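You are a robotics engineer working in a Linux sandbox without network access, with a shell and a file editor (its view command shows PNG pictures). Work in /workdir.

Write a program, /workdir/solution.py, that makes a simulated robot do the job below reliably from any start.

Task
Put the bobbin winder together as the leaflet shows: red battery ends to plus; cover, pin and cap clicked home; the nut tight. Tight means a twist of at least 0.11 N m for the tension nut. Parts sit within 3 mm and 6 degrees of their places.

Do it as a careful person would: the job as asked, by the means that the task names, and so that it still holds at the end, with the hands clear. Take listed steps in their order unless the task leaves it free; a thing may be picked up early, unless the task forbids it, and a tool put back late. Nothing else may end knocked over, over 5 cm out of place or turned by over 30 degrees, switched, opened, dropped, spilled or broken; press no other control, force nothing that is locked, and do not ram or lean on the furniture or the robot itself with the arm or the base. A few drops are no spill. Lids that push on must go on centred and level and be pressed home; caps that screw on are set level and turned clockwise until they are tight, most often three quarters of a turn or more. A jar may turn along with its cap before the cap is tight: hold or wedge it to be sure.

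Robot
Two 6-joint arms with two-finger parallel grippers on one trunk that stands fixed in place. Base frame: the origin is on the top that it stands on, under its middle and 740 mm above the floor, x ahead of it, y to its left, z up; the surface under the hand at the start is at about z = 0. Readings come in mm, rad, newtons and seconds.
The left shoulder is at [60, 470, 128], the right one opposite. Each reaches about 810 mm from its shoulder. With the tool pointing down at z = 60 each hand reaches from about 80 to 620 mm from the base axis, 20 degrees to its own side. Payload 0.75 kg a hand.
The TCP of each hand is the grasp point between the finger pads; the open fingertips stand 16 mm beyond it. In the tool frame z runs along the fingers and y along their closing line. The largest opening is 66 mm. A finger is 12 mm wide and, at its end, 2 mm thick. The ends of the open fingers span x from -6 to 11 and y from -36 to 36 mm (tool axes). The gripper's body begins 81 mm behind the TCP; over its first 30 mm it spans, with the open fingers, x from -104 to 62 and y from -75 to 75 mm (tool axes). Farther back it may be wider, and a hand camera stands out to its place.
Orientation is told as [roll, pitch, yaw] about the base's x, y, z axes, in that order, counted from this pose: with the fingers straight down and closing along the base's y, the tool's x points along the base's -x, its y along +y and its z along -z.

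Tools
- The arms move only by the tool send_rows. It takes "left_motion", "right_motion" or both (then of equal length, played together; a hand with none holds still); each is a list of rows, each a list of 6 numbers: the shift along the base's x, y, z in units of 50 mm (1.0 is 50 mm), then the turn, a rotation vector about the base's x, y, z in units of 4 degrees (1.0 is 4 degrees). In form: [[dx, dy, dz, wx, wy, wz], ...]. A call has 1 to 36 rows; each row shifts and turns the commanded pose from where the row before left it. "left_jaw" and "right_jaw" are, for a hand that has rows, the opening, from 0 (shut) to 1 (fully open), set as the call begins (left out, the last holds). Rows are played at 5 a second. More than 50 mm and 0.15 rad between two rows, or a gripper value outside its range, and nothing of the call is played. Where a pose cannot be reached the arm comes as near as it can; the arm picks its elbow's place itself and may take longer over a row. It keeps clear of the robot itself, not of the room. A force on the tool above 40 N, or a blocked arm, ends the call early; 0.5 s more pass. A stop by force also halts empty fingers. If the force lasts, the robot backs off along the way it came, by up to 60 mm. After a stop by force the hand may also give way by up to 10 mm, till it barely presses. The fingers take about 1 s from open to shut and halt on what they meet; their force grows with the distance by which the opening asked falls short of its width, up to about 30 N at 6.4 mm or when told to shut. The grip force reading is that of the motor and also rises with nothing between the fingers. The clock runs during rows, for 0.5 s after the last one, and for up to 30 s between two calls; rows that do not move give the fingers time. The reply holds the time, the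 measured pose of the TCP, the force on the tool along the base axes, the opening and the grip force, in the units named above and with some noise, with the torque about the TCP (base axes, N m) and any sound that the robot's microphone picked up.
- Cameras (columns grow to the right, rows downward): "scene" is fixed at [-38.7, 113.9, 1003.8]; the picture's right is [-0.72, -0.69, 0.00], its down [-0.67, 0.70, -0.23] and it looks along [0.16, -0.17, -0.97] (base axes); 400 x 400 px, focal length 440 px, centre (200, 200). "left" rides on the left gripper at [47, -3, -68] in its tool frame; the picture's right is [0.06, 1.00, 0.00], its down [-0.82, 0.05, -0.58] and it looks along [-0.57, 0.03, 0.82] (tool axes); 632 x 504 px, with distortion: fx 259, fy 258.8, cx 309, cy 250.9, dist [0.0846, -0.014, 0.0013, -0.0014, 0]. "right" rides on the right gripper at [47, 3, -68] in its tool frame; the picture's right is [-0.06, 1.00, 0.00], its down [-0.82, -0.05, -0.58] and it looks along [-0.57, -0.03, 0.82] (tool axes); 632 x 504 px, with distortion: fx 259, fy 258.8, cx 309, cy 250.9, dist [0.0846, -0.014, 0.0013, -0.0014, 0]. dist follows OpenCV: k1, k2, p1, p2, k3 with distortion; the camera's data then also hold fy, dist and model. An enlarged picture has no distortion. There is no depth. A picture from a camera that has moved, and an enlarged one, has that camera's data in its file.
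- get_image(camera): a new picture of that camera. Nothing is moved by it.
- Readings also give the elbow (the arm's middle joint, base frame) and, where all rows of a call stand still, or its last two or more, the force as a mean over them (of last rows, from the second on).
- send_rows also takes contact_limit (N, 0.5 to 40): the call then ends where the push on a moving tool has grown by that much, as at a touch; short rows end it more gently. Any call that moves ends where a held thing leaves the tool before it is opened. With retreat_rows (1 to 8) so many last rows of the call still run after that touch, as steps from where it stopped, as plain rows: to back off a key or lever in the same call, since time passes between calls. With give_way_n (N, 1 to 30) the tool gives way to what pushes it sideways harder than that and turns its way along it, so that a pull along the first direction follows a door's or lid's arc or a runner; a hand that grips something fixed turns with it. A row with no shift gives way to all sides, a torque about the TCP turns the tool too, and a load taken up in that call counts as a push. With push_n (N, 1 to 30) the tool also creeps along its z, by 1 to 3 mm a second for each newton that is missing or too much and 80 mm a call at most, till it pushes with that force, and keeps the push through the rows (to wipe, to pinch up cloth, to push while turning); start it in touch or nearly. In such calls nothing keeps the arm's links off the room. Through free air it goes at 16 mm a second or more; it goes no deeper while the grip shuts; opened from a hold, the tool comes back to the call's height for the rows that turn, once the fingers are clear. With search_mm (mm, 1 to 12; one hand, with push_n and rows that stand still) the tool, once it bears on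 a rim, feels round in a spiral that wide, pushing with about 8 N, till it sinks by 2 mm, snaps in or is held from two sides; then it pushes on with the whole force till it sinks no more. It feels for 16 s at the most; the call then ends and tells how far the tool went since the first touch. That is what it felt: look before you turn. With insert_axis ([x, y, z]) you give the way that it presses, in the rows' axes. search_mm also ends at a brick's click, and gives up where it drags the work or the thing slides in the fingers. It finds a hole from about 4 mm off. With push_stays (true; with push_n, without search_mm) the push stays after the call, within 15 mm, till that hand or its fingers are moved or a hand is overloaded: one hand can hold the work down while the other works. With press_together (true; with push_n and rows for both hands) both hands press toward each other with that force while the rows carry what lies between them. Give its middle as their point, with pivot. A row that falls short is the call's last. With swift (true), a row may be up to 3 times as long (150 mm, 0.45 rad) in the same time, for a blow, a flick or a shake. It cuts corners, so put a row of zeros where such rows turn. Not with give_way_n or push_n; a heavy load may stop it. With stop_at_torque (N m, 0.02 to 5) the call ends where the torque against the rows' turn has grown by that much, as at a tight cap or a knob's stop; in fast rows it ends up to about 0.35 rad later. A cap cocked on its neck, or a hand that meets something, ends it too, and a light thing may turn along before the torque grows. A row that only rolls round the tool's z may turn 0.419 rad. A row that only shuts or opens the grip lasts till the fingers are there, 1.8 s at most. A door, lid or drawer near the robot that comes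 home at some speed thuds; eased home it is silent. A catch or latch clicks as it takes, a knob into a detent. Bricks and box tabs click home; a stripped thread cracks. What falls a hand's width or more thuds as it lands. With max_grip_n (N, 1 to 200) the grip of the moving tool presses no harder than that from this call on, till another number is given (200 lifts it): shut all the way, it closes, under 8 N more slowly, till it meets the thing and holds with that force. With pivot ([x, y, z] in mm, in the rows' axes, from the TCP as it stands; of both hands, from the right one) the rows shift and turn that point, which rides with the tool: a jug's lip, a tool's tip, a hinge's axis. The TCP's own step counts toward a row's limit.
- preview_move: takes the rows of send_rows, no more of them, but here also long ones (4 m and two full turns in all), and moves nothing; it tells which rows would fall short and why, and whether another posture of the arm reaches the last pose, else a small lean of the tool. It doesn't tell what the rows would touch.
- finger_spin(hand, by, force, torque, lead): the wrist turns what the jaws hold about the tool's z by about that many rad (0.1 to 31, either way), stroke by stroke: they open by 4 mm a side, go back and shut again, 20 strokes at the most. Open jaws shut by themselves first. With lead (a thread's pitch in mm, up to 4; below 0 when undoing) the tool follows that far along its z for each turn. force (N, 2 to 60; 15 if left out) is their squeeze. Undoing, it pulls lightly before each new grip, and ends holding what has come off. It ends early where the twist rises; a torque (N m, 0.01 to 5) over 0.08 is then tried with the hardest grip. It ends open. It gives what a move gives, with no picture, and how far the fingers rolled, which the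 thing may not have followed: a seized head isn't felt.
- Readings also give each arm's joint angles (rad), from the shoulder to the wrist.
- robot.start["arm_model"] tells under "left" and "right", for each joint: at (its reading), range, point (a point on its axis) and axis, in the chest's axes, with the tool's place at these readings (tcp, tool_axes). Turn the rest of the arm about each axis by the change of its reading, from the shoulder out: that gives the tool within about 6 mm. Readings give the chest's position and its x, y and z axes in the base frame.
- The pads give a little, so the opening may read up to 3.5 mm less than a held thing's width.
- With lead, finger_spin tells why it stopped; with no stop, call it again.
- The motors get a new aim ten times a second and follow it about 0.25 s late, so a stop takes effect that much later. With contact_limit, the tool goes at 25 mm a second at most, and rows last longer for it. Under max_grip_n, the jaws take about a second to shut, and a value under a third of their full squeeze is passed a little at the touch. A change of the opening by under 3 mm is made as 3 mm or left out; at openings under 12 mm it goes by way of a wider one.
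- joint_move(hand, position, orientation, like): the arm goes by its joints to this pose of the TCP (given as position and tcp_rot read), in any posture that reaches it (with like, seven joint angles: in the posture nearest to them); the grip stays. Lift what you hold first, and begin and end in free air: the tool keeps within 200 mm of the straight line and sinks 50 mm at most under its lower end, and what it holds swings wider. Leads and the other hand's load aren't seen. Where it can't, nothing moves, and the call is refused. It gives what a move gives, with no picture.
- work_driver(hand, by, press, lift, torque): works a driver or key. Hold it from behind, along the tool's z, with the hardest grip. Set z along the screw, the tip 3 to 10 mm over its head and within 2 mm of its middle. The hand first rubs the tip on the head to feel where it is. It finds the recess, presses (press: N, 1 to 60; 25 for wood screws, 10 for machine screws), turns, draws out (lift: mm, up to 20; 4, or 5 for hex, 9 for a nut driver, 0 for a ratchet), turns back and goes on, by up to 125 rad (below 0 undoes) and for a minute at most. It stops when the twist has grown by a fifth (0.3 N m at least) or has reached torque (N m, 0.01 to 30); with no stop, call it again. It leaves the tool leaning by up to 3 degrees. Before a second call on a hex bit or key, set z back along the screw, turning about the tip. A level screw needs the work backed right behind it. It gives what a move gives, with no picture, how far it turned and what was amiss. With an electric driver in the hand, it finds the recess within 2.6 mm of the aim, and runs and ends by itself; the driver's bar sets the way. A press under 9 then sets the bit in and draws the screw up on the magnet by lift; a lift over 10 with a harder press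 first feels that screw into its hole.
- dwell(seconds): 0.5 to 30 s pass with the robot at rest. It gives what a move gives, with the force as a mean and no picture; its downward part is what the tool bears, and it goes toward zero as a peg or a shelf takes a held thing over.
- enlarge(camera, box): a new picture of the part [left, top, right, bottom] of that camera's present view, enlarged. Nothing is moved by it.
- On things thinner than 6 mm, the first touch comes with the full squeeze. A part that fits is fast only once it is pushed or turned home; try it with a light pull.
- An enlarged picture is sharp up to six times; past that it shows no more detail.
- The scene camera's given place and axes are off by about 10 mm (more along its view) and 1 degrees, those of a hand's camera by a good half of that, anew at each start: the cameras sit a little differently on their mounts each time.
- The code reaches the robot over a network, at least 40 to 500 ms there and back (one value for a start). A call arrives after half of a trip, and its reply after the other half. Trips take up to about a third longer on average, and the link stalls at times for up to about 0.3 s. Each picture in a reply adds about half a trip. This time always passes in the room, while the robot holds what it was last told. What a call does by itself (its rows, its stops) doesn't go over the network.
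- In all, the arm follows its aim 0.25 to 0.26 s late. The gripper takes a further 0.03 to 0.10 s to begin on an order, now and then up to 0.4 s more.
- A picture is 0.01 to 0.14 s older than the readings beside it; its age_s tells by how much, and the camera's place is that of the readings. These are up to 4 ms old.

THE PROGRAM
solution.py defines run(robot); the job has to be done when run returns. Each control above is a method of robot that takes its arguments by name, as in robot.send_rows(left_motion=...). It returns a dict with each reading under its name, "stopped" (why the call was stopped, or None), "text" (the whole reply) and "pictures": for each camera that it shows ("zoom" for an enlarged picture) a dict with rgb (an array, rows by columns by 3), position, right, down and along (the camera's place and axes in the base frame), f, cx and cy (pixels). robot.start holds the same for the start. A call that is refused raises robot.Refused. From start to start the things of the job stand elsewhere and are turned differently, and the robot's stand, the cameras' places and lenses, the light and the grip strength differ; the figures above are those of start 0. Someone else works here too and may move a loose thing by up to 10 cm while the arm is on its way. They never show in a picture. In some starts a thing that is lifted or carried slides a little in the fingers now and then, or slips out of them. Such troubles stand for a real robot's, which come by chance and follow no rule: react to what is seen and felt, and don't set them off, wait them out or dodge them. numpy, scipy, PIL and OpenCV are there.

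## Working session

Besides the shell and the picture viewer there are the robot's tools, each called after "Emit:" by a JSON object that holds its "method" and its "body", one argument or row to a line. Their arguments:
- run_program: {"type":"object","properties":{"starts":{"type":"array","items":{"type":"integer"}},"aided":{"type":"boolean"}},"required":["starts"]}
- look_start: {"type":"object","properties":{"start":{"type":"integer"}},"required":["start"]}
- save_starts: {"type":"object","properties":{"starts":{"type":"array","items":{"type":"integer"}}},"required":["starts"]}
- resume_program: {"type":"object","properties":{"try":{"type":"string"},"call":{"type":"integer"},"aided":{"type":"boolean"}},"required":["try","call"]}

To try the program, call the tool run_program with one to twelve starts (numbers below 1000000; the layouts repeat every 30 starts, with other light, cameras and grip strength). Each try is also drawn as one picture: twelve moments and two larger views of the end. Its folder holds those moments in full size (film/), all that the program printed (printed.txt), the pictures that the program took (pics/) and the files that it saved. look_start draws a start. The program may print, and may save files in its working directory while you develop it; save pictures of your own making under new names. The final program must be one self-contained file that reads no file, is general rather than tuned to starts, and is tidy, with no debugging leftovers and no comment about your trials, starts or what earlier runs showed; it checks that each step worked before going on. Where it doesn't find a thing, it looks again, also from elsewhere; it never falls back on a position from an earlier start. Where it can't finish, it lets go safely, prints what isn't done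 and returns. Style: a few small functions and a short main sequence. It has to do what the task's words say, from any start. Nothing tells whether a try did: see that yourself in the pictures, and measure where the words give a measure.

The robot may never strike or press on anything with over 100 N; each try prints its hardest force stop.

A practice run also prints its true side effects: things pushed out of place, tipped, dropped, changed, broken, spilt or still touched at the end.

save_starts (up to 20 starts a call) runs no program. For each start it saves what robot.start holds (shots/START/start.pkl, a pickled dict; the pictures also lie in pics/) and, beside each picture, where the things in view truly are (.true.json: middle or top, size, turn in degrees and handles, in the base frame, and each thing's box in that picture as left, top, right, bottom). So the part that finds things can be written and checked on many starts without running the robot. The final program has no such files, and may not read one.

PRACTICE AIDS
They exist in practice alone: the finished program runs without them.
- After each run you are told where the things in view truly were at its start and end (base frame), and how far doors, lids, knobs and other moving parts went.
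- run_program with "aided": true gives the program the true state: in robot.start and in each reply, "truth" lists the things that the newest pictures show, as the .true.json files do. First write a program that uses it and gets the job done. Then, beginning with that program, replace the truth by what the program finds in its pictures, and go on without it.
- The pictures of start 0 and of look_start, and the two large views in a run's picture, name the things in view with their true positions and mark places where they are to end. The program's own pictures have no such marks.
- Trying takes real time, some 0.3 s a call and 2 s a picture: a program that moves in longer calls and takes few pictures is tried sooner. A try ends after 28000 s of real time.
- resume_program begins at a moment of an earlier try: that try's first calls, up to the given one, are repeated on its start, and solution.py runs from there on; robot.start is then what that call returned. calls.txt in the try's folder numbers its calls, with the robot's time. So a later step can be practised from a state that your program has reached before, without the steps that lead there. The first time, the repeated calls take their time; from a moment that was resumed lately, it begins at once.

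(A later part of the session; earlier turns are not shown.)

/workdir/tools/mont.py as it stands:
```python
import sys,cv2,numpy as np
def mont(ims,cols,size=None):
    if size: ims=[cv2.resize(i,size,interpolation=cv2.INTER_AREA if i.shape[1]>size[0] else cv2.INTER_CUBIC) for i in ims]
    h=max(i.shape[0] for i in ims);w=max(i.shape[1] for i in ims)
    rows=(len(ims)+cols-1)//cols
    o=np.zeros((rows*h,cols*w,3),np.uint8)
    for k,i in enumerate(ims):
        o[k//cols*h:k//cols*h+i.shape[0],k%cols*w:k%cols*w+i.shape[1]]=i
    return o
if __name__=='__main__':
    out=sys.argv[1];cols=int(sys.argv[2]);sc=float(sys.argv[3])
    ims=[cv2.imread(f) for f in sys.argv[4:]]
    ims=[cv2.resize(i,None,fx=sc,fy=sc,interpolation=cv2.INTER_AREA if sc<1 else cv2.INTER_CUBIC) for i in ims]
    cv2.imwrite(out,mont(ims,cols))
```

Emit:
{"method": "run_program", "body": {
  "starts": [46,47,48,49,50,51,52,53,54,55,56,57],
  "aided": true
}}

```text
start 46: the program ran to its end; ended at 1946 s after 1047 calls; force stops 0; side effects: none; picture: runs/030_start46/film.png
truly, at the start (base frame, mm): bobbin winder body middle [208.0, 194.0, 42.0], turned 43.0 degrees; battery middle [163.0, -56.0, 15.0], turned 128.0 degrees; battery middle [108.0, -60.0, 15.0], turned 128.0 degrees; spool rest middle [291.0, -103.0, 19.0], turned -86.0 degrees; piecing thread spool middle [421.0, -286.0, 28.0], turned -29.0 degrees; tension disc middle [222.0, -43.0, 18.0], turned -86.0 degrees; tension disc middle [226.0, -92.0, 18.0], turned -86.0 degrees; tension spring middle [243.0, -141.0, 15.0], turned 133.0 degrees; large bobbin middle [235.0, -242.0, 20.0], turned -86.0 degrees; battery cover middle [128.0, -214.0, 18.0], turned -111.0 degrees; spool pin middle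 [300.0, -238.0, 57.0], turned -86.0 degrees; spool cap middle [34.0, -173.0, 8.0], turned -89.0 degrees; tension nut middle [232.0, -192.0, 16.0], turned -86.0 degrees; bobbin winder leaflet middle [462.0, 23.0, 133.0], turned -89.0 degrees; grey parts tray middle [204.0, -144.0, 13.0], turned -86.0 degrees
truly, at the end (base frame, mm): bobbin winder body middle [206.0, 196.0, 42.0], turned 43.0 degrees; spool rest middle [140.0, 149.0, 54.0], turned -167.0 degrees; piecing thread spool middle [141.0, 149.0, 85.0], turned 88.0 degrees; tension disc middle [226.0, 168.0, 48.0], turned -92.0 degrees; tension disc middle [226.0, 168.0, 52.0], turned 27.0 degrees; tension spring middle [226.0, 169.0, 61.0], turned 163.0 degrees; large bobbin middle [284.0, 223.0, 52.0], turned -107.0 degrees; battery cover middle [211.0, 250.0, 46.0], turned -137.0 degrees; spool cap middle [141.0, 149.0, 121.0], turned -93.0 degrees; tension nut middle [226.0, 168.0, 75.0], turned -128.0 degrees; grey parts tray middle [204.0, -144.0, 13.0], turned -86.0 degrees; bobbin winder leaflet middle [462.0, 23.0, 133.0], turned -89.0 degrees
711s c363 the pin is not where it was
1086s c575 the rest does not go into its seat
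1257s c676 the right arm cannot go straight there

start 47: the program ran to its end; ended at 1602 s after 926 calls; force stops 0; side effects: none; picture: runs/030_start47/film.png
truly, at the start (base frame, mm): bobbin winder body middle [267.0, 165.0, 42.0], turned -125.0 degrees; battery middle [240.0, -53.0, 15.0], turned 132.0 degrees; battery middle [185.0, -54.0, 15.0], turned 132.0 degrees; spool rest middle [366.0, -107.0, 19.0], turned -89.0 degrees; piecing thread spool middle [556.0, -239.0, 28.0], turned -170.0 degrees; tension disc middle [300.0, -43.0, 18.0], turned -89.0 degrees; tension disc middle [301.0, -93.0, 18.0], turned -89.0 degrees; tension spring middle [242.0, -110.0, 15.0], turned -174.0 degrees; large bobbin middle [302.0, -243.0, 20.0], turned -89.0 degrees; battery cover middle [212.0, -194.0, 18.0], turned -89.0 degrees; spool pin middle [367.0, -242.0, 57.0], turned -89.0 degrees; spool cap middle [411.0, -331.0, 8.0], turned 53.0 degrees; tension nut middle [259.0, -149.0, 16.0], turned -168.0 degrees; bobbin winder leaflet middle [582.0, 24.0, 133.0], turned -91.0 degrees; grey parts tray middle [276.0, -143.0, 13.0], turned -89.0 degrees
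truly, at the end (base frame, mm): bobbin winder body middle [265.0, 167.0, 42.0], turned -125.0 degrees; spool rest middle [320.0, 226.0, 54.0], turned 70.0 degrees; piecing thread spool middle [320.0, 226.0, 85.0], turned 111.0 degrees; large bobbin middle [195.0, 125.0, 52.0], turned -65.0 degrees; battery cover middle [272.0, 113.0, 46.0], turned 55.0 degrees; spool cap middle [320.0, 226.0, 121.0], turned 178.0 degrees; tension nut middle [240.0, 190.0, 75.0], turned -102.0 degrees; grey parts tray middle [276.0, -141.0, 13.0], turned -89.0 degrees

start 48: the program ran to its end; ended at 1620 s after 894 calls; force stops 0; side effects: none; picture: runs/030_start48/film.png
truly, at the start (base frame, mm): bobbin winder body middle [231.0, 109.0, 42.0], turned -93.0 degrees; battery middle [259.0, -150.0, 15.0], turned 164.0 degrees; battery middle [204.0, -150.0, 15.0], turned 164.0 degrees; spool rest middle [384.0, -205.0, 19.0], turned -90.0 degrees; piecing thread spool middle [384.0, -275.0, 36.0], turned -90.0 degrees; tension disc middle [319.0, -140.0, 18.0], turned -90.0 degrees; tension disc middle [319.0, -190.0, 18.0], turned -90.0 degrees; tension spring middle [236.0, -246.0, 15.0], turned -34.0 degrees; large bobbin middle [319.0, -340.0, 20.0], turned -90.0 degrees; battery cover middle [449.0, -257.0, 10.0], turned 85.0 degrees; spool pin middle [384.0, -340.0, 57.0], turned -90.0 degrees; spool cap middle [420.0, -34.0, 8.0], turned 156.0 degrees; tension nut middle [277.0, -271.0, 16.0], turned -170.0 degrees; grey parts tray middle [294.0, -240.0, 13.0], turned -90.0 degrees; bobbin winder leaflet middle [579.0, -80.0, 133.0], turned -90.0 degrees
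truly, at the end (base frame, mm): bobbin winder body middle [229.0, 110.0, 42.0], turned -94.0 degrees; spool rest middle [246.0, 190.0, 54.0], turned 26.0 degrees; piecing thread spool middle [245.0, 189.0, 85.0], turned 176.0 degrees; large bobbin middle [191.0, 38.0, 52.0], turned -124.0 degrees; battery cover middle [262.0, 68.0, 46.0], turned 86.0 degrees; spool cap middle [245.0, 189.0, 121.0], turned 14.0 degrees; tension nut middle [196.0, 118.0, 75.0], turned 77.0 degrees; grey parts tray middle [294.0, -240.0, 13.0], turned -90.0 degrees; bobbin winder leaflet middle [579.0, -80.0, 133.0], turned -90.0 degrees
1274s c707 the nut is not where it was

start 49: the program ran to its end; ended at 1395 s after 859 calls; force stops 0; side effects: none; picture: runs/030_start49/film.png
truly, at the start (base frame, mm): bobbin winder body middle [192.0, 147.0, 42.0], turned -84.0 degrees; battery middle [155.0, -55.0, 15.0], turned 141.0 degrees; battery middle [100.0, -56.0, 15.0], turned 141.0 degrees; spool rest middle [281.0, -109.0, 19.0], turned -89.0 degrees; piecing thread spool middle [328.0, 139.0, 28.0], turned -23.0 degrees; tension disc middle [215.0, -45.0, 18.0], turned -89.0 degrees; tension disc middle [215.0, -94.0, 18.0], turned -89.0 degrees; large bobbin middle [217.0, -244.0, 20.0], turned -89.0 degrees; battery cover middle [127.0, -196.0, 18.0], turned -89.0 degrees; spool pin middle [282.0, -244.0, 57.0], turned -89.0 degrees; spool cap middle [333.0, -191.0, 15.0], turned 120.0 degrees; tension nut middle [217.0, -194.0, 16.0], turned -89.0 degrees; bobbin winder leaflet middle [473.0, 56.0, 133.0], turned -90.0 degrees; grey parts tray middle [191.0, -145.0, 13.0], turned -89.0 degrees
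truly, at the end (base frame, mm): bobbin winder body middle [191.0, 148.0, 42.0], turned -84.0 degrees; spool rest middle [193.0, 228.0, 54.0], turned 140.0 degrees; piecing thread spool middle [193.0, 228.0, 85.0], turned -16.0 degrees; tension disc middle [157.0, 150.0, 48.0], turned -115.0 degrees; tension disc middle [158.0, 150.0, 52.0], turned 155.0 degrees; tension spring middle [158.0, 150.0, 61.0], turned 146.0 degrees; large bobbin middle [165.0, 70.0, 52.0], turned 156.0 degrees; battery cover middle [231.0, 112.0, 46.0], turned 96.0 degrees; spool cap middle [194.0, 229.0, 121.0], turned 163.0 degrees; tension nut middle [157.0, 150.0, 75.0], turned 0.0 degrees; grey parts tray middle [191.0, -143.0, 13.0], turned -89.0 degrees; bobbin winder leaflet middle [473.0, 56.0, 133.0], turned -90.0 degrees
532s c312 the pin is not where it was

start 50: the program ran to its end; ended at 2323 s after 1374 calls; force stops 0; side effects: none; picture: runs/030_start50/film.png
truly, at the start (base frame, mm): bobbin winder body middle [217.0, 148.0, 42.0], turned 74.0 degrees; battery middle [259.0, -100.0, 15.0], turned 172.0 degrees; battery middle [204.0, -100.0, 15.0], turned 172.0 degrees; spool rest middle [384.0, -155.0, 19.0], turned -90.0 degrees; piecing thread spool middle [397.0, -225.0, 36.0], turned 38.0 degrees; tension disc middle [319.0, -90.0, 18.0], turned -90.0 degrees; tension disc middle [319.0, -140.0, 18.0], turned -90.0 degrees; tension spring middle [309.0, -236.0, 15.0], turned -75.0 degrees; large bobbin middle [319.0, -290.0, 20.0], turned -90.0 degrees; battery cover middle [528.0, -352.0, 10.0], turned 52.0 degrees; spool pin middle [384.0, -290.0, 57.0], turned -90.0 degrees; spool cap middle [384.0, -90.0, 23.0], turned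 -90.0 degrees; tension nut middle [242.0, -219.0, 16.0], turned -134.0 degrees; grey parts tray middle [294.0, -190.0, 13.0], turned -90.0 degrees; bobbin winder leaflet middle [573.0, -37.0, 133.0], turned -93.0 degrees
truly, at the end (base frame, mm): bobbin winder body middle [217.0, 149.0, 42.0], turned 75.0 degrees; spool rest middle [186.0, 73.0, 54.0], turned 179.0 degrees; piecing thread spool middle [186.0, 74.0, 85.0], turned 71.0 degrees; tension disc middle [248.0, 135.0, 48.0], turned -105.0 degrees; tension disc middle [248.0, 135.0, 52.0], turned -120.0 degrees; tension spring middle [247.0, 135.0, 61.0], turned -142.0 degrees; large bobbin middle [269.0, 211.0, 52.0], turned 165.0 degrees; battery cover middle [193.0, 197.0, 46.0], turned -105.0 degrees; spool cap middle [186.0, 74.0, 121.0], turned -92.0 degrees; tension nut middle [248.0, 135.0, 75.0], turned 87.0 degrees; grey parts tray middle [293.0, -190.0, 13.0], turned -90.0 degrees
338s c183 the cover has moved
592s c341 the cover does not go into its seat
1292s c781 the cover has moved

start 51: the program ran to its end; ended at 1527 s after 805 calls; force stops 0; side effects: none; picture: runs/030_start51/film.png
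truly, at the start (base frame, mm): bobbin winder body middle [179.0, 196.0, 42.0], turned 134.0 degrees; battery middle [167.0, -53.0, 15.0], turned 161.0 degrees; battery middle [112.0, -50.0, 15.0], turned 161.0 degrees; spool rest middle [289.0, -115.0, 19.0], turned -93.0 degrees; piecing thread spool middle [284.0, -185.0, 36.0], turned -93.0 degrees; tension disc middle [228.0, -47.0, 18.0], turned -93.0 degrees; tension disc middle [225.0, -97.0, 18.0], turned -93.0 degrees; tension spring middle [169.0, -177.0, 15.0], turned -104.0 degrees; large bobbin middle [216.0, -246.0, 20.0], turned -93.0 degrees; battery cover middle [124.0, -152.0, 18.0], turned 80.0 degrees; spool pin middle [281.0, -250.0, 57.0], turned -93.0 degrees; spool cap middle [340.0, -48.0, 16.0], turned -179.0 degrees; tension nut middle [219.0, -196.0, 16.0], turned -93.0 degrees; bobbin winder leaflet middle [473.0, 41.0, 133.0], turned -91.0 degrees; grey parts tray middle [197.0, -145.0, 13.0], turned -93.0 degrees
truly, at the end (base frame, mm): bobbin winder body middle [179.0, 197.0, 42.0], turned 134.0 degrees; spool rest middle [228.0, 132.0, 54.0], turned -91.0 degrees; piecing thread spool middle [228.0, 132.0, 85.0], turned -5.0 degrees; tension disc middle [207.0, 216.0, 48.0], turned -107.0 degrees; tension disc middle [207.0, 217.0, 52.0], turned -2.0 degrees; tension spring middle [207.0, 217.0, 61.0], turned -168.0 degrees; large bobbin middle [152.0, 274.0, 52.0], turned 149.0 degrees; battery cover middle [126.0, 201.0, 46.0], turned -46.0 degrees; spool cap middle [228.0, 132.0, 121.0], turned -32.0 degrees; tension nut middle [207.0, 217.0, 75.0], turned 100.0 degrees; grey parts tray middle [197.0, -145.0, 13.0], turned -93.0 degrees; bobbin winder leaflet middle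 [473.0, 41.0, 133.0], turned -91.0 degrees
360s c187 the cover has moved
608s c311 the pin has moved

start 52: the program ran to its end; ended at 1527 s after 745 calls; force stops 0; side effects: none; picture: runs/030_start52/film.png
truly, at the start (base frame, mm): bobbin winder body middle [186.0, 193.0, 42.0], turned -89.0 degrees; battery middle [209.0, -50.0, 15.0], turned -175.0 degrees; battery middle [154.0, -50.0, 15.0], turned -175.0 degrees; spool rest middle [334.0, -105.0, 19.0], turned -90.0 degrees; piecing thread spool middle [387.0, -317.0, 28.0], turned -137.0 degrees; tension disc middle [269.0, -40.0, 18.0], turned -90.0 degrees; tension disc middle [269.0, -90.0, 18.0], turned -90.0 degrees; tension spring middle [270.0, -124.0, 15.0], turned 22.0 degrees; large bobbin middle [269.0, -240.0, 20.0], turned -90.0 degrees; battery cover middle [86.0, -218.0, 10.0], turned 92.0 degrees; spool pin middle [334.0, -240.0, 57.0], turned -90.0 degrees; spool cap middle [342.0, -14.0, 21.0], turned -117.0 degrees; tension nut middle [296.0, -189.0, 16.0], turned 22.0 degrees; bobbin winder leaflet middle [512.0, 72.0, 133.0], turned -95.0 degrees; grey parts tray middle [244.0, -140.0, 13.0], turned -90.0 degrees
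truly, at the end (base frame, mm): bobbin winder body middle [183.0, 196.0, 42.0], turned -91.0 degrees; spool rest middle [195.0, 275.0, 54.0], turned -91.0 degrees; piecing thread spool middle [195.0, 276.0, 85.0], turned -152.0 degrees; tension disc middle [149.0, 201.0, 48.0], turned -136.0 degrees; tension disc middle [149.0, 201.0, 52.0], turned 149.0 degrees; tension spring middle [149.0, 201.0, 61.0], turned -128.0 degrees; large bobbin middle [148.0, 121.0, 52.0], turned 119.0 degrees; battery cover middle [219.0, 155.0, 46.0], turned 90.0 degrees; spool cap middle [194.0, 275.0, 121.0], turned -41.0 degrees; tension nut middle [149.0, 201.0, 75.0], turned 119.0 degrees; grey parts tray middle [244.0, -140.0, 13.0], turned -90.0 degrees; bobbin winder leaflet middle [512.0, 72.0, 133.0], turned -95.0 degrees

start 53: the program ran to its end; ended at 1160 s after 736 calls; force stops 0; side effects: none; picture: runs/030_start53/film.png
truly, at the start (base frame, mm): bobbin winder body middle [208.0, 211.0, 42.0], turned -133.0 degrees; battery middle [249.0, -55.0, 15.0], turned 141.0 degrees; battery middle [194.0, -55.0, 15.0], turned 141.0 degrees; spool rest middle [374.0, -110.0, 19.0], turned -90.0 degrees; piecing thread spool middle [405.0, 52.0, 28.0], turned -30.0 degrees; tension disc middle [309.0, -45.0, 18.0], turned -90.0 degrees; tension disc middle [309.0, -95.0, 18.0], turned -90.0 degrees; tension spring middle [267.0, -116.0, 15.0], turned -28.0 degrees; large bobbin middle [308.0, -245.0, 20.0], turned -90.0 degrees; battery cover middle [218.0, -195.0, 18.0], turned -90.0 degrees; spool pin middle [373.0, -245.0, 57.0], turned -90.0 degrees; spool cap middle [371.0, -176.0, 16.0], turned -34.0 degrees; tension nut middle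 [308.0, -195.0, 16.0], turned -90.0 degrees; grey parts tray middle [283.0, -145.0, 13.0], turned -90.0 degrees; bobbin winder leaflet middle [565.0, 18.0, 133.0], turned -87.0 degrees
truly, at the end (base frame, mm): bobbin winder body middle [270.0, 146.0, 42.0], turned -134.0 degrees; spool rest middle [332.0, 196.0, 54.0], turned -74.0 degrees; piecing thread spool middle [333.0, 196.0, 85.0], turned 31.0 degrees; tension disc middle [248.0, 173.0, 48.0], turned -14.0 degrees; tension disc middle [249.0, 173.0, 52.0], turned -44.0 degrees; tension spring middle [248.0, 173.0, 61.0], turned 166.0 degrees; large bobbin middle [193.0, 115.0, 52.0], turned -179.0 degrees; battery cover middle [268.0, 92.0, 46.0], turned -134.0 degrees; spool cap middle [333.0, 196.0, 121.0], turned -77.0 degrees; tension nut middle [249.0, 173.0, 75.0], turned -154.0 degrees; grey parts tray middle [283.0, -145.0, 13.0], turned -90.0 degrees
172s c107 the body is not where it was
271s c172 the cover cannot be gripped where it seems to be

start 54: the program ran to its end; ended at 1299 s after 749 calls; force stops 0; side effects: none; picture: runs/030_start54/film.png
truly, at the start (base frame, mm): bobbin winder body middle [165.0, 171.0, 42.0], turned -176.0 degrees; battery middle [209.0, -50.0, 15.0], turned 158.0 degrees; battery middle [154.0, -50.0, 15.0], turned 158.0 degrees; spool rest middle [334.0, -105.0, 19.0], turned -90.0 degrees; piecing thread spool middle [92.0, -138.0, 28.0], turned -109.0 degrees; tension disc middle [269.0, -40.0, 18.0], turned -90.0 degrees; tension disc middle [269.0, -90.0, 18.0], turned -90.0 degrees; tension spring middle [243.0, -142.0, 15.0], turned 23.0 degrees; large bobbin middle [269.0, -240.0, 20.0], turned -90.0 degrees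; battery cover middle [179.0, -190.0, 18.0], turned -90.0 degrees; spool pin middle [334.0, -240.0, 57.0], turned -90.0 degrees; spool cap middle [334.0, -40.0, 23.0], turned -90.0 degrees; tension nut middle [247.0, -186.0, 16.0], turned -177.0 degrees; bobbin winder leaflet middle [530.0, 15.0, 133.0], turned -91.0 degrees; grey parts tray middle [244.0, -140.0, 13.0], turned -90.0 degrees
truly, at the end (base frame, mm): bobbin winder body middle [166.0, 174.0, 42.0], turned -176.0 degrees; spool rest middle [247.0, 169.0, 54.0], turned -86.0 degrees; piecing thread spool middle [246.0, 169.0, 85.0], turned -120.0 degrees; tension disc middle [168.0, 208.0, 52.0], turned -40.0 degrees; tension spring middle [168.0, 208.0, 61.0], turned 24.0 degrees; large bobbin middle [88.0, 202.0, 52.0], turned 18.0 degrees; battery cover middle [128.0, 135.0, 46.0], turned 4.0 degrees; spool cap middle [246.0, 170.0, 121.0], turned -133.0 degrees; tension nut middle [168.0, 208.0, 75.0], turned 58.0 degrees; grey parts tray middle [244.0, -139.0, 13.0], turned -90.0 degrees; bobbin winder leaflet middle [530.0, 15.0, 133.0], turned -91.0 degrees
551s c311 the pin is not where it was

start 55: the program ran to its end; ended at 1361 s after 876 calls; force stops 1, the hardest at 40 N; side effects: none; picture: runs/030_start55/film.png
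truly, at the start (base frame, mm): bobbin winder body middle [189.0, 139.0, 42.0], turned -114.0 degrees; battery middle [159.0, -100.0, 15.0], turned 148.0 degrees; battery middle [104.0, -100.0, 15.0], turned 148.0 degrees; spool rest middle [284.0, -155.0, 19.0], turned -90.0 degrees; piecing thread spool middle [292.0, -244.0, 36.0], turned -79.0 degrees; tension disc middle [219.0, -90.0, 18.0], turned -90.0 degrees; tension disc middle [219.0, -140.0, 18.0], turned -90.0 degrees; large bobbin middle [219.0, -290.0, 20.0], turned -90.0 degrees; battery cover middle [129.0, -240.0, 18.0], turned -90.0 degrees; spool pin middle [284.0, -290.0, 57.0], turned -90.0 degrees; spool cap middle [368.0, -334.0, 8.0], turned -112.0 degrees; tension nut middle [204.0, -185.0, 16.0], turned 126.0 degrees; bobbin winder leaflet middle [473.0, -49.0, 133.0], turned -90.0 degrees; grey parts tray middle [194.0, -190.0, 13.0], turned -90.0 degrees
truly, at the end (base frame, mm): bobbin winder body middle [187.0, 140.0, 42.0], turned -114.0 degrees; spool rest middle [230.0, 209.0, 54.0], turned -83.0 degrees; piecing thread spool middle [229.0, 209.0, 85.0], turned -70.0 degrees; tension disc middle [158.0, 159.0, 48.0], turned 171.0 degrees; tension disc middle [158.0, 160.0, 52.0], turned -70.0 degrees; tension spring middle [159.0, 159.0, 61.0], turned -57.0 degrees; large bobbin middle [126.0, 86.0, 52.0], turned -159.0 degrees; battery cover middle [204.0, 89.0, 46.0], turned -114.0 degrees; spool cap middle [229.0, 209.0, 121.0], turned -46.0 degrees; tension nut middle [158.0, 159.0, 75.0], turned 82.0 degrees; grey parts tray middle [194.0, -189.0, 13.0], turned -90.0 degrees; bobbin winder leaflet middle [473.0, -49.0, 133.0], turned -90.0 degrees
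799s c517 the cap is not where it was

start 56: the program ran to its end; ended at 1276 s after 455 calls; force stops 0; side effects: none; picture: runs/030_start56/film.png
truly, at the start (base frame, mm): bobbin winder body middle [236.0, 161.0, 42.0], turned -83.0 degrees; battery middle [268.0, -53.0, 15.0], turned 172.0 degrees; battery middle [213.0, -55.0, 15.0], turned 172.0 degrees; spool rest middle [395.0, -104.0, 19.0], turned -88.0 degrees; piecing thread spool middle [411.0, 49.0, 28.0], turned 52.0 degrees; tension disc middle [328.0, -41.0, 18.0], turned -88.0 degrees; tension disc middle [329.0, -91.0, 18.0], turned -88.0 degrees; tension spring middle [324.0, -200.0, 15.0], turned -110.0 degrees; large bobbin middle [334.0, -241.0, 20.0], turned -88.0 degrees; battery cover middle [30.0, -150.0, 10.0], turned 94.0 degrees; spool pin middle [399.0, -239.0, 57.0], turned -88.0 degrees; spool cap middle [393.0, 134.0, 8.0], turned -116.0 degrees; tension nut middle [260.0, -136.0, 16.0], turned -62.0 degrees; grey parts tray middle [306.0, -142.0, 13.0], turned -88.0 degrees; bobbin winder leaflet middle [574.0, 47.0, 133.0], turned -92.0 degrees
truly, at the end (base frame, mm): bobbin winder body middle [236.0, 161.0, 42.0], turned -83.0 degrees; battery middle [274.0, 153.0, 43.0], turned 7.0 degrees; battery middle [280.0, 98.0, 43.0], turned 114.0 degrees; spool rest middle [395.0, -104.0, 19.0], turned -88.0 degrees; piecing thread spool middle [373.0, 69.0, 28.0], turned -38.0 degrees; tension disc middle [328.0, -42.0, 18.0], turned -88.0 degrees; tension disc middle [330.0, -91.0, 18.0], turned -88.0 degrees; tension spring middle [324.0, -200.0, 15.0], turned -110.0 degrees; large bobbin middle [334.0, -241.0, 20.0], turned -88.0 degrees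; battery cover middle [30.0, -150.0, 10.0], turned 94.0 degrees; spool pin middle [399.0, -239.0, 57.0], turned -88.0 degrees; spool cap middle [393.0, 134.0, 8.0], turned -116.0 degrees; tension nut middle [260.0, -136.0, 16.0], turned -62.0 degrees; grey parts tray middle [306.0, -142.0, 13.0], turned -88.0 degrees; bobbin winder leaflet middle [574.0, 47.0, 133.0], turned -92.0 degrees
299s c155 the cover cannot be gripped where it seems to be
401s c205 the cover has moved
1245s c442 the cover could not be fitted

start 57: the program ran to its end; ended at 1371 s after 856 calls; force stops 0; side effects: none; picture: runs/030_start57/film.png
truly, at the start (base frame, mm): bobbin winder body middle [154.0, 189.0, 42.0], turned -98.0 degrees; battery middle [159.0, -50.0, 15.0], turned 133.0 degrees; battery middle [104.0, -50.0, 15.0], turned 133.0 degrees; spool rest middle [284.0, -105.0, 19.0], turned -90.0 degrees; piecing thread spool middle [297.0, -364.0, 28.0], turned 128.0 degrees; tension disc middle [219.0, -40.0, 18.0], turned -90.0 degrees; tension disc middle [219.0, -90.0, 18.0], turned -90.0 degrees; tension spring middle [183.0, -131.0, 15.0], turned -11.0 degrees; large bobbin middle [219.0, -240.0, 20.0], turned -90.0 degrees; battery cover middle [129.0, -190.0, 18.0], turned -90.0 degrees; spool pin middle [284.0, -240.0, 57.0], turned -90.0 degrees; spool cap middle [293.0, 141.0, 8.0], turned 136.0 degrees; tension nut middle [219.0, -190.0, 16.0], turned -90.0 degrees; bobbin winder leaflet middle [458.0, -16.0, 133.0], turned -86.0 degrees; grey parts tray middle [194.0, -140.0, 13.0], turned -90.0 degrees
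truly, at the end (base frame, mm): bobbin winder body middle [185.0, 204.0, 42.0], turned -114.0 degrees; spool rest middle [227.0, 273.0, 54.0], turned -84.0 degrees; piecing thread spool middle [227.0, 273.0, 85.0], turned -90.0 degrees; tension disc middle [155.0, 222.0, 48.0], turned -99.0 degrees; tension disc middle [156.0, 222.0, 52.0], turned 141.0 degrees; tension spring middle [155.0, 222.0, 61.0], turned -173.0 degrees; large bobbin middle [123.0, 149.0, 52.0], turned 21.0 degrees; battery cover middle [202.0, 153.0, 46.0], turned 66.0 degrees; spool cap middle [226.0, 273.0, 121.0], turned 156.0 degrees; tension nut middle [156.0, 222.0, 75.0], turned -17.0 degrees; grey parts tray middle [194.0, -140.0, 13.0], turned -90.0 degrees; bobbin winder leaflet middle [458.0, -16.0, 133.0], turned -86.0 degrees
```

```bash
cd /workdir; ls runs/030_start56 | grep -v -E "^[fts][0-9]+\.(pkl|jpg)"; grep -h real runs/030_start*/log.txt | cut -c1-40; grep -n -B6 -A8 "force" runs/030_start55/log.txt | cut -c1-250 | head -50; grep -v "^    " runs/030_start56/log.txt | sed -n '44,75p' | cut -c1-150
```

```text
calls.txt
film
film.png
log.txt
pics
printed.txt
solution.py
  real 3061 cpu 179 sim 1945.6 {'send_ro
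  real 2532 cpu 125 sim 1601.3 {'send_ro
  real 2622 cpu 149 sim 1620.1 {'send_ro
  real 2311 cpu 136 sim 1395.2 {'send_ro
  real 3522 cpu 138 sim 2323.2 {'send_ro
  real 2399 cpu 121 sim 1526.7 {'send_ro
  real 2413 cpu 131 sim 1526.4 {'send_ro
  real 2009 cpu 110 sim 1160.1 {'send_ro
  real 2099 cpu 105 sim 1298.7 {'send_ro
  real 2264 cpu 123 sim 1361.0 {'send_ro
  real 2013 cpu 531 sim 1275.9 {'send_ro
  real 2277 cpu 118 sim 1370.8 {'send_ro
101-  [048] measure_body l  q=0.82 s=0.1 at (190,139.9,0.6) tilt 0.3 d=(0.3,-0.3,0.3,0.1,0.3,0)
102-    lower l (1.0,0.5,18.4|2) (0.0,-0.5,14.3|1) (0.2,-1.0,12.9|2) (0.3,-1.0,12.3|2) (0.5,-1.1,11.5|2) (0.5,-0.7,10.5|4) (0.2,-0.6,8.1|2) (0.3,-0.4,7.4|16)
103-    lower l (0.5,-0.2,18.3|2) (0.2,0.2,14.6|2) (0.4,0.5,13.6|2) (0.4,0.1,12.4|2) (0.4,-0.4,11.2|2) (0.2,0.2,9.4|2) (-0.0,0.6,7.7|2) (0.4,-0.1,4.1|2) (0.3,0.2,1.9|2) (0.4,-0.2,1.4|12)
104-    press [ 1.37 -0.44  1.24] [-0.2, 1.6, 18.0]
105-    ! l 476 310 ['heard: snap']
106-    press [ 1.45 -0.18  0.15] [0.6, -1.0, 30.3]
107:    ! l 477 311 ['stopped in row 2 (left hand): the force on the tool passed its limit at 40 N (the readings are from after the stop); the commanded pose is now the measured one']
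108-SETBACK the left arm was stopped
109-Trying again: the left arm was stopped.
110-install cover  t=477 cpu=69 call=311
111--- advance pin call 311 t=477
112-take relay right spool 1.1 lean 0 t=477 cpu=70
113-  [049] measure r spool q=0.70 s=1.0 at (297.1,-243.9,8.5) tilt 0.1 d=(-0.9,0.3,0.5,-0.1,0,0)
114-    lower r (0.4,-0.1,24.9|2) (0.4,0.5,3.4|3) (0.5,0.4,1.6|1)
115-    width 36.6 37 26.9
  [036] measure l first battery q=0.88 s=0.9 at (275.3,156.5,36.4) tilt 0.2 d=(0.6,0.6,0,0,0,0)
install first battery  t=250 cpu=74 call=124
-- advance second battery call 124 t=250
take fit left second battery 2.2 lean 0 t=250 cpu=74
  [037] measure l second battery q=0.88 s=1.0 at (216.6,-53.3,8.1) tilt 0.0 d=(-0.6,0.6,0.1,0,0,0.1)
-- advance second battery call 133 t=268
  [038] measure_held l second battery q=0.94 s=0.7 at (283.6,102.6,88.8) tilt 2.8 d=(-0.5,0.2,2.4,-0.1,2.5,0)
  [039] measure_body l  q=0.87 s=0.2 at (237.4,164.2,0.5) tilt 0.1 d=(-0.2,0,0.2,-0.1,0,0)
  [040] measure l second battery q=0.89 s=0.9 at (282.5,101.2,36.6) tilt 0.1 d=(0.5,0.2,0,0,0,-0.1)
install second battery  t=299 cpu=76 call=155
-- advance cover call 155 t=299
SETBACK the cover cannot be gripped where it seems to be
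Trying again: the cover cannot be gripped where it seems to be.
  [041] measure s cover q=0.09 s=1.0 at (238.8,-207.5,8) tilt 0.0 d=(14.3,-8.3,0,0,0,-0.2)
  [042] measure s cover q=0.69 s=1.0 at (31.9,-150.1,0) tilt 0.0 d=(-9,0.2,0,0,0,-0.1)
search_small scene [('cover', [32.0, -150.0, -0.0])] t=314 cpu=103 call=180
-- advance cover call 180 t=314
SETBACK the cover cannot be gripped where it seems to be
Trying again: the cover cannot be gripped where it seems to be.
  [043] measure r cover q=0.00 s=0.9 at (246.5,-192.8,8) tilt 0.0 d=(0,0,0,0,0,0.1)
  [044] measure r cover q=0.41 s=0.8 at (293.1,23.8,0) tilt 0.0 d=(0,-0.1,0,0,0,0)
search_small right [('cover', [293.0, 24.0, -0.0])] t=358 cpu=124 call=199
-- advance cover call 201 t=389
take fit left cover 12.9 lean 0 t=389 cpu=124
  [045] measure l cover q=0.38 s=1.0 at (319.1,18.8,0) tilt 0.0 d=(25.8,-6,0,0,0,0.2)
SETBACK the cover has moved
Trying again: the cover has moved.
-- advance cover call 206 t=409
take relay left spool 1.6 lean 0 t=409 cpu=149
  [046] measure l spool q=0.47 s=1.0 at (413.1,51.5,0.1) tilt 0.0 d=(-2.4,-0.4,0.1,0,0,0)
-- advance cover call 217 t=453
  [047] measure_held l spool q=0.69 s=1.0 at (361.8,76,37.2) tilt 0.4 d=(0.3,0.3,1.8,0.2,-0.4,0.1)
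```

```bash
cd /workdir; for s in 50 51 52 53; do echo "== $s"; grep -E "cover|width 2[6-9]|width [3-6]" runs/030_start$s/log.txt | grep -v -E "^(search_small|--|Trying)" | cut -c1-135 | head -22; done
```

```text
== 50
  [018] measure s cover q=0.00 s=1.0 at (219.5,-238,8) tilt 0.0 d=(0,0,0,0,0,0)
  [029] measure s cover q=0.94 s=0.9 at (520.3,-352,0) tilt 0.0 d=(0,-0.1,0,0,0,0)
take relay right cover 2.0 lean 0 t=282 cpu=69
  [039] measure r cover q=0.91 s=1.0 at (520.8,-348.8,0.2) tilt 0.0 d=(2.8,1.6,0.2,0,0,0.4)
    width 27.6 28.6 27.1
    width 27.6 28.6 27.3
  [040] measure_held r cover q=0.96 s=0.8 at (313.3,11.3,38.6) tilt 0.8 d=(-1,0,-0.6,-0.2,0.6,-0.1)
take fit left cover 2.4 lean 0 t=327 cpu=71
  [041] measure l cover q=0.52 s=1.0 at (336.7,37.2,0) tilt 0.0 d=(31.4,11,0,0,0,-3.5)
SETBACK the cover has moved
take fit left cover 3.5 lean 0 t=346 cpu=71
  [042] measure l cover q=0.49 s=1.0 at (336.9,37.4,0) tilt 0.0 d=(0.3,0.2,0,0,0,-0.3)
    width 27.6 28.6 26.5
    width 27.6 28.6 27.3
  [043] measure_held l cover q=0.56 s=0.9 at (183.8,202.9,90.8) tilt 0.5 d=(0.2,-0.1,0.8,0,-0.1,0.1)
SETBACK the cover does not go into its seat
    width 27.6 28.6 27.0
  [045] measure_held l cover q=0.58 s=0.8 at (184.2,202.6,90.5) tilt 1.7 d=(-0.2,0,0,0,-1.4,0.2)
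SETBACK the cover does not go into its seat
    width 27.6 28.6 27.9
  [047] measure_held l cover q=0.66 s=0.8 at (299.5,37.4,36.3) tilt 0.3 d=(0,0,0.2,0,-0.4,0.1)
take fit left cover 4.6 lean 0 t=825 cpu=77
== 51
  [018] measure s cover q=0.55 s=1.0 at (112,-187.9,8) tilt 0.0 d=(-3.5,-11.4,0,0,0,-6.5)
    width 49.6 14 23.6
    width 49.6 14 24.1
take relay right cover 9.0 lean 8 t=342 cpu=59
  [040] measure r cover q=0.92 s=1.0 at (119.5,-153.2,8) tilt 0.0 d=(-35.4,1.2,0,0,0,-0.1)
SETBACK the cover has moved
take relay right cover 8.7 lean 8 t=368 cpu=66
  [041] measure r cover q=0.84 s=0.9 at (119.2,-152.9,8) tilt 0.0 d=(-0.2,-0.3,0,0,0,0.1)
    width 29.0 28.6 24.1
    width 29.0 28.6 23.6
  [042] measure_held r cover q=0.85 s=0.8 at (278.5,35.6,40.1) tilt 0.2 d=(0,0.5,0.4,0,0.1,0)
take fit left cover 4.0 lean 0 t=411 cpu=68
  [043] measure l cover q=0.78 s=0.9 at (281.2,33.9,0) tilt 0.0 d=(2.9,-1.3,0,0,0,-0.4)
    width 27.8 28.6 23.6
    width 27.8 28.6 23.7
  [044] measure_held l cover q=0.88 s=0.8 at (124.9,201.1,89.7) tilt 0.9 d=(0,0,0.3,0,0.3,0.1)
  [046] measure l cover q=1.00 s=0.8 at (124.3,200.5,37) tilt 0.7 d=(-0.8,-0.7,0.2,0,0,0)
install cover  t=482 cpu=70 call=251
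    width 36.8 37 24.0
    width 36.8 37 23.8
    width 6.4 7.4 23.7
    width 6.4 7.4 23.6
== 52
  [018] measure s cover q=0.10 s=1.0 at (188.7,-205.2,8) tilt 0.0 d=(15.4,6.2,0,0,0,-0.1)
  [028] measure s cover q=0.95 s=1.0 at (89.1,-220,0) tilt 0.0 d=(0,0.1,0,0,0,0)
    width 49.4 14 26.5
    width 49.4 14 26.8
take relay right cover 17.2 lean 8 t=388 cpu=86
  [042] measure r cover q=0.93 s=1.0 at (91.2,-222.1,0) tilt 0.0 d=(-2.2,-2,0.1,0,0,-0.2)
    width 28.1 28.6 27.3
    width 28.1 28.6 26.8
  [043] measure_held r cover q=0.87 s=0.9 at (300.4,36.4,40.7) tilt 0.3 d=(-0.3,-0.5,2.2,0,-0.2,0)
take fit left cover 3.2 lean 0 t=444 cpu=88
  [044] measure l cover q=0.80 s=0.9 at (302.2,37.8,0) tilt 0.0 d=(-0.1,1.5,0,0,0,0.4)
    width 27.8 28.6 26.9
    width 27.8 28.6 27.1
  [045] measure_held l cover q=0.92 s=0.8 at (220.7,158.6,91.4) tilt 0.3 d=(-1.2,0,2,0,0.1,-0.1)
  [047] measure l cover q=0.99 s=0.9 at (221.3,155.5,36.8) tilt 0.2 d=(-0.8,0.6,0.1,0,0,0.2)
install cover  t=520 cpu=90 call=243
    width 36.7 37 27.0
    width 36.7 37 26.7
    width 6.2 7.4 27.1
    width 6.2 7.4 27.0
    width 6.2 7.4 26.7
    width 6.2 7.4 27.6
== 53
  [018] measure s cover q=0.47 s=1.0 at (213.6,-195.1,8) tilt 0.0 d=(-0.5,3.9,0,0,0,0.1)
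SETBACK the cover cannot be gripped where it seems to be
  [042] measure s cover q=0.47 s=1.0 at (213.6,-195.2,8) tilt 0.0 d=(-0.4,3.9,0,0,0,0.1)
take fit left cover 10.8 lean 20 t=285 cpu=62
  [043] measure l cover q=0.87 s=0.6 at (210.2,-195.1,8) tilt 0.0 d=(-0.1,-3.4,0,0,0,-0.1)
    width 27.7 28.6 23.1
    width 27.7 28.6 22.6
  [044] measure_held l cover q=0.87 s=0.5 at (262.4,91.5,92) tilt 1.2 d=(-0.3,0.2,1.3,0.1,-1.1,-0.2)
  [046] measure l cover q=0.97 s=0.5 at (263.4,90.6,39) tilt 0.6 d=(0.6,0.1,0,0,0,0.1)
install cover  t=371 cpu=64 call=235
    width 6.1 7.4 24.9
    width 6.1 7.4 24.3
    width 6.1 7.4 27.2
    width 6.1 7.4 27.1
    width 44.6 46 22.8
    width 44.6 46 22.6
    width 36.7 37 21.8
    width 36.7 37 22.1
```

```bash
cd /workdir; grep -E "^  \[0(4[0-9]|5[0-9])\]|SETBACK|^take|^install|^set_down|^drag" runs/030_start50/log.txt | sed -n '8,60p' | cut -c1-125; R=runs/030_start50; python tools/mont.py /tmp/m.png 3 0.7 $R/f040.jpg $R/f041.jpg $R/f042.jpg $R/f043.jpg runs/030_start53/f018.jpg runs/030_start56/f044.jpg
```

```text
take fit left cover 2.4 lean 0 t=327 cpu=71
  [041] measure l cover q=0.52 s=1.0 at (336.7,37.2,0) tilt 0.0 d=(31.4,11,0,0,0,-3.5)
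SETBACK the cover has moved
take fit left cover 3.5 lean 0 t=346 cpu=71
  [042] measure l cover q=0.49 s=1.0 at (336.9,37.4,0) tilt 0.0 d=(0.3,0.2,0,0,0,-0.3)
  [043] measure_held l cover q=0.56 s=0.9 at (183.8,202.9,90.8) tilt 0.5 d=(0.2,-0.1,0.8,0,-0.1,0.1)
  [044] measure_body l  q=0.88 s=0.1 at (208.4,153.3,-0.2) tilt 0.4 d=(0.3,0.1,-0.3,0.1,-0.3,0)
SETBACK the cover does not go into its seat
  [045] measure_held l cover q=0.58 s=0.8 at (184.2,202.6,90.5) tilt 1.7 d=(-0.2,0,0,0,-1.4,0.2)
  [046] measure_body l  q=0.87 s=0.1 at (208.4,153.1,-0.3) tilt 0.4 d=(-0.2,-0.1,-0.1,0,0,0)
SETBACK the cover does not go into its seat
  [047] measure_held l cover q=0.66 s=0.8 at (299.5,37.4,36.3) tilt 0.3 d=(0,0,0.2,0,-0.4,0.1)
set_down left  t=825 cpu=76 call=489
take fit left cover 4.6 lean 0 t=825 cpu=77
  [048] measure l cover q=0.52 s=0.8 at (301,30.3,0) tilt 0.0 d=(5.4,-1,0,0,0,-0.6)
  [049] measure_held l cover q=0.57 s=0.7 at (183.3,202.6,90.1) tilt 0.9 d=(-1.1,0,1.1,0,0.5,-0.1)
  [050] measure_body l  q=0.88 s=0.1 at (208.1,152.4,0.1) tilt 0.4 d=(-0.7,0.1,0.5,0,0.1,0)
SETBACK the cover does not go into its seat
  [051] measure_held l cover q=0.51 s=0.7 at (183.6,202.7,88.2) tilt 1.1 d=(-0.2,-0.1,-0.7,0.1,-0.5,0.1)
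  [052] measure_body l  q=0.89 s=0.2 at (208,152.9,-0.5) tilt 0.4 d=(0.4,0.2,-0.6,0.1,0.2,0)
SETBACK the cover does not go into its seat
  [053] measure_held l cover q=0.56 s=0.7 at (297,36,34.9) tilt 4.8 d=(1.4,0,-1.1,0,-4.8,0)
set_down left  t=1284 cpu=82 call=778
take fit left cover 3.8 lean 0 t=1284 cpu=82
  [054] measure l cover q=0.88 s=1.0 at (318.7,67.9,0.1) tilt 0.0 d=(-36.2,-1.1,0.1,0,0,0.1)
SETBACK the cover has moved
take fit left cover 6.1 lean 0 t=1300 cpu=83
  [055] measure l cover q=0.93 s=1.0 at (317.8,67.1,0.2) tilt 0.0 d=(1.1,-0.3,0.1,0,0,0.1)
  [056] measure_held l cover q=0.89 s=0.8 at (182.7,202.6,89.4) tilt 0.8 d=(-1.4,0,0.5,0,0.4,0.2)
  [057] measure_body l  q=0.93 s=0.0 at (208,152.4,-0.2) tilt 0.4 d=(-0.5,-0.1,0.3,0,-0.1,0)
  [058] measure l cover q=0.98 s=1.0 at (184.1,200.7,36.2) tilt 0.4 d=(0,-0.4,0.1,0,0,-0.1)
install cover  t=1363 cpu=85 call=825
take relay right spool 1.0 lean 0 t=1363 cpu=86
  [059] measure r spool q=0.74 s=1.0 at (388.9,-221.4,8.3) tilt 0.1 d=(0.2,2.6,0.3,-0.1,0,0)
set_down right  t=1405 cpu=87 call=845
take relay right pin 1.1 lean 0 t=1405 cpu=88
take fit left pin 1.2 lean 0 t=1456 cpu=89
install pin  t=1516 cpu=90 call=911
take relay right rest 2.0 lean 0 t=1516 cpu=93
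set_down right  t=1561 cpu=97 call=933
take fit left rest 2.0 lean 0 t=1561 cpu=97
install rest  t=1638 cpu=100 call=978
take fit left spool 1.0 lean 0 t=1638 cpu=100
install spool  t=1717 cpu=103 call=1027
take fit left cap 7.0 lean 22 t=1717 cpu=104
install cap  t=1770 cpu=106 call=1062
take fit left first disc 5.5 lean 10 t=1770 cpu=107
install first disc  t=1826 cpu=110 call=1098
take relay right second disc 1.9 lean 0 t=1826 cpu=112
set_down right  t=1868 cpu=114 call=1119
take fit left second disc 2.0 lean 0 t=1868 cpu=114
install second disc  t=1931 cpu=117 call=1158
take relay right spring 2.7 lean 0 t=1931 cpu=119
```

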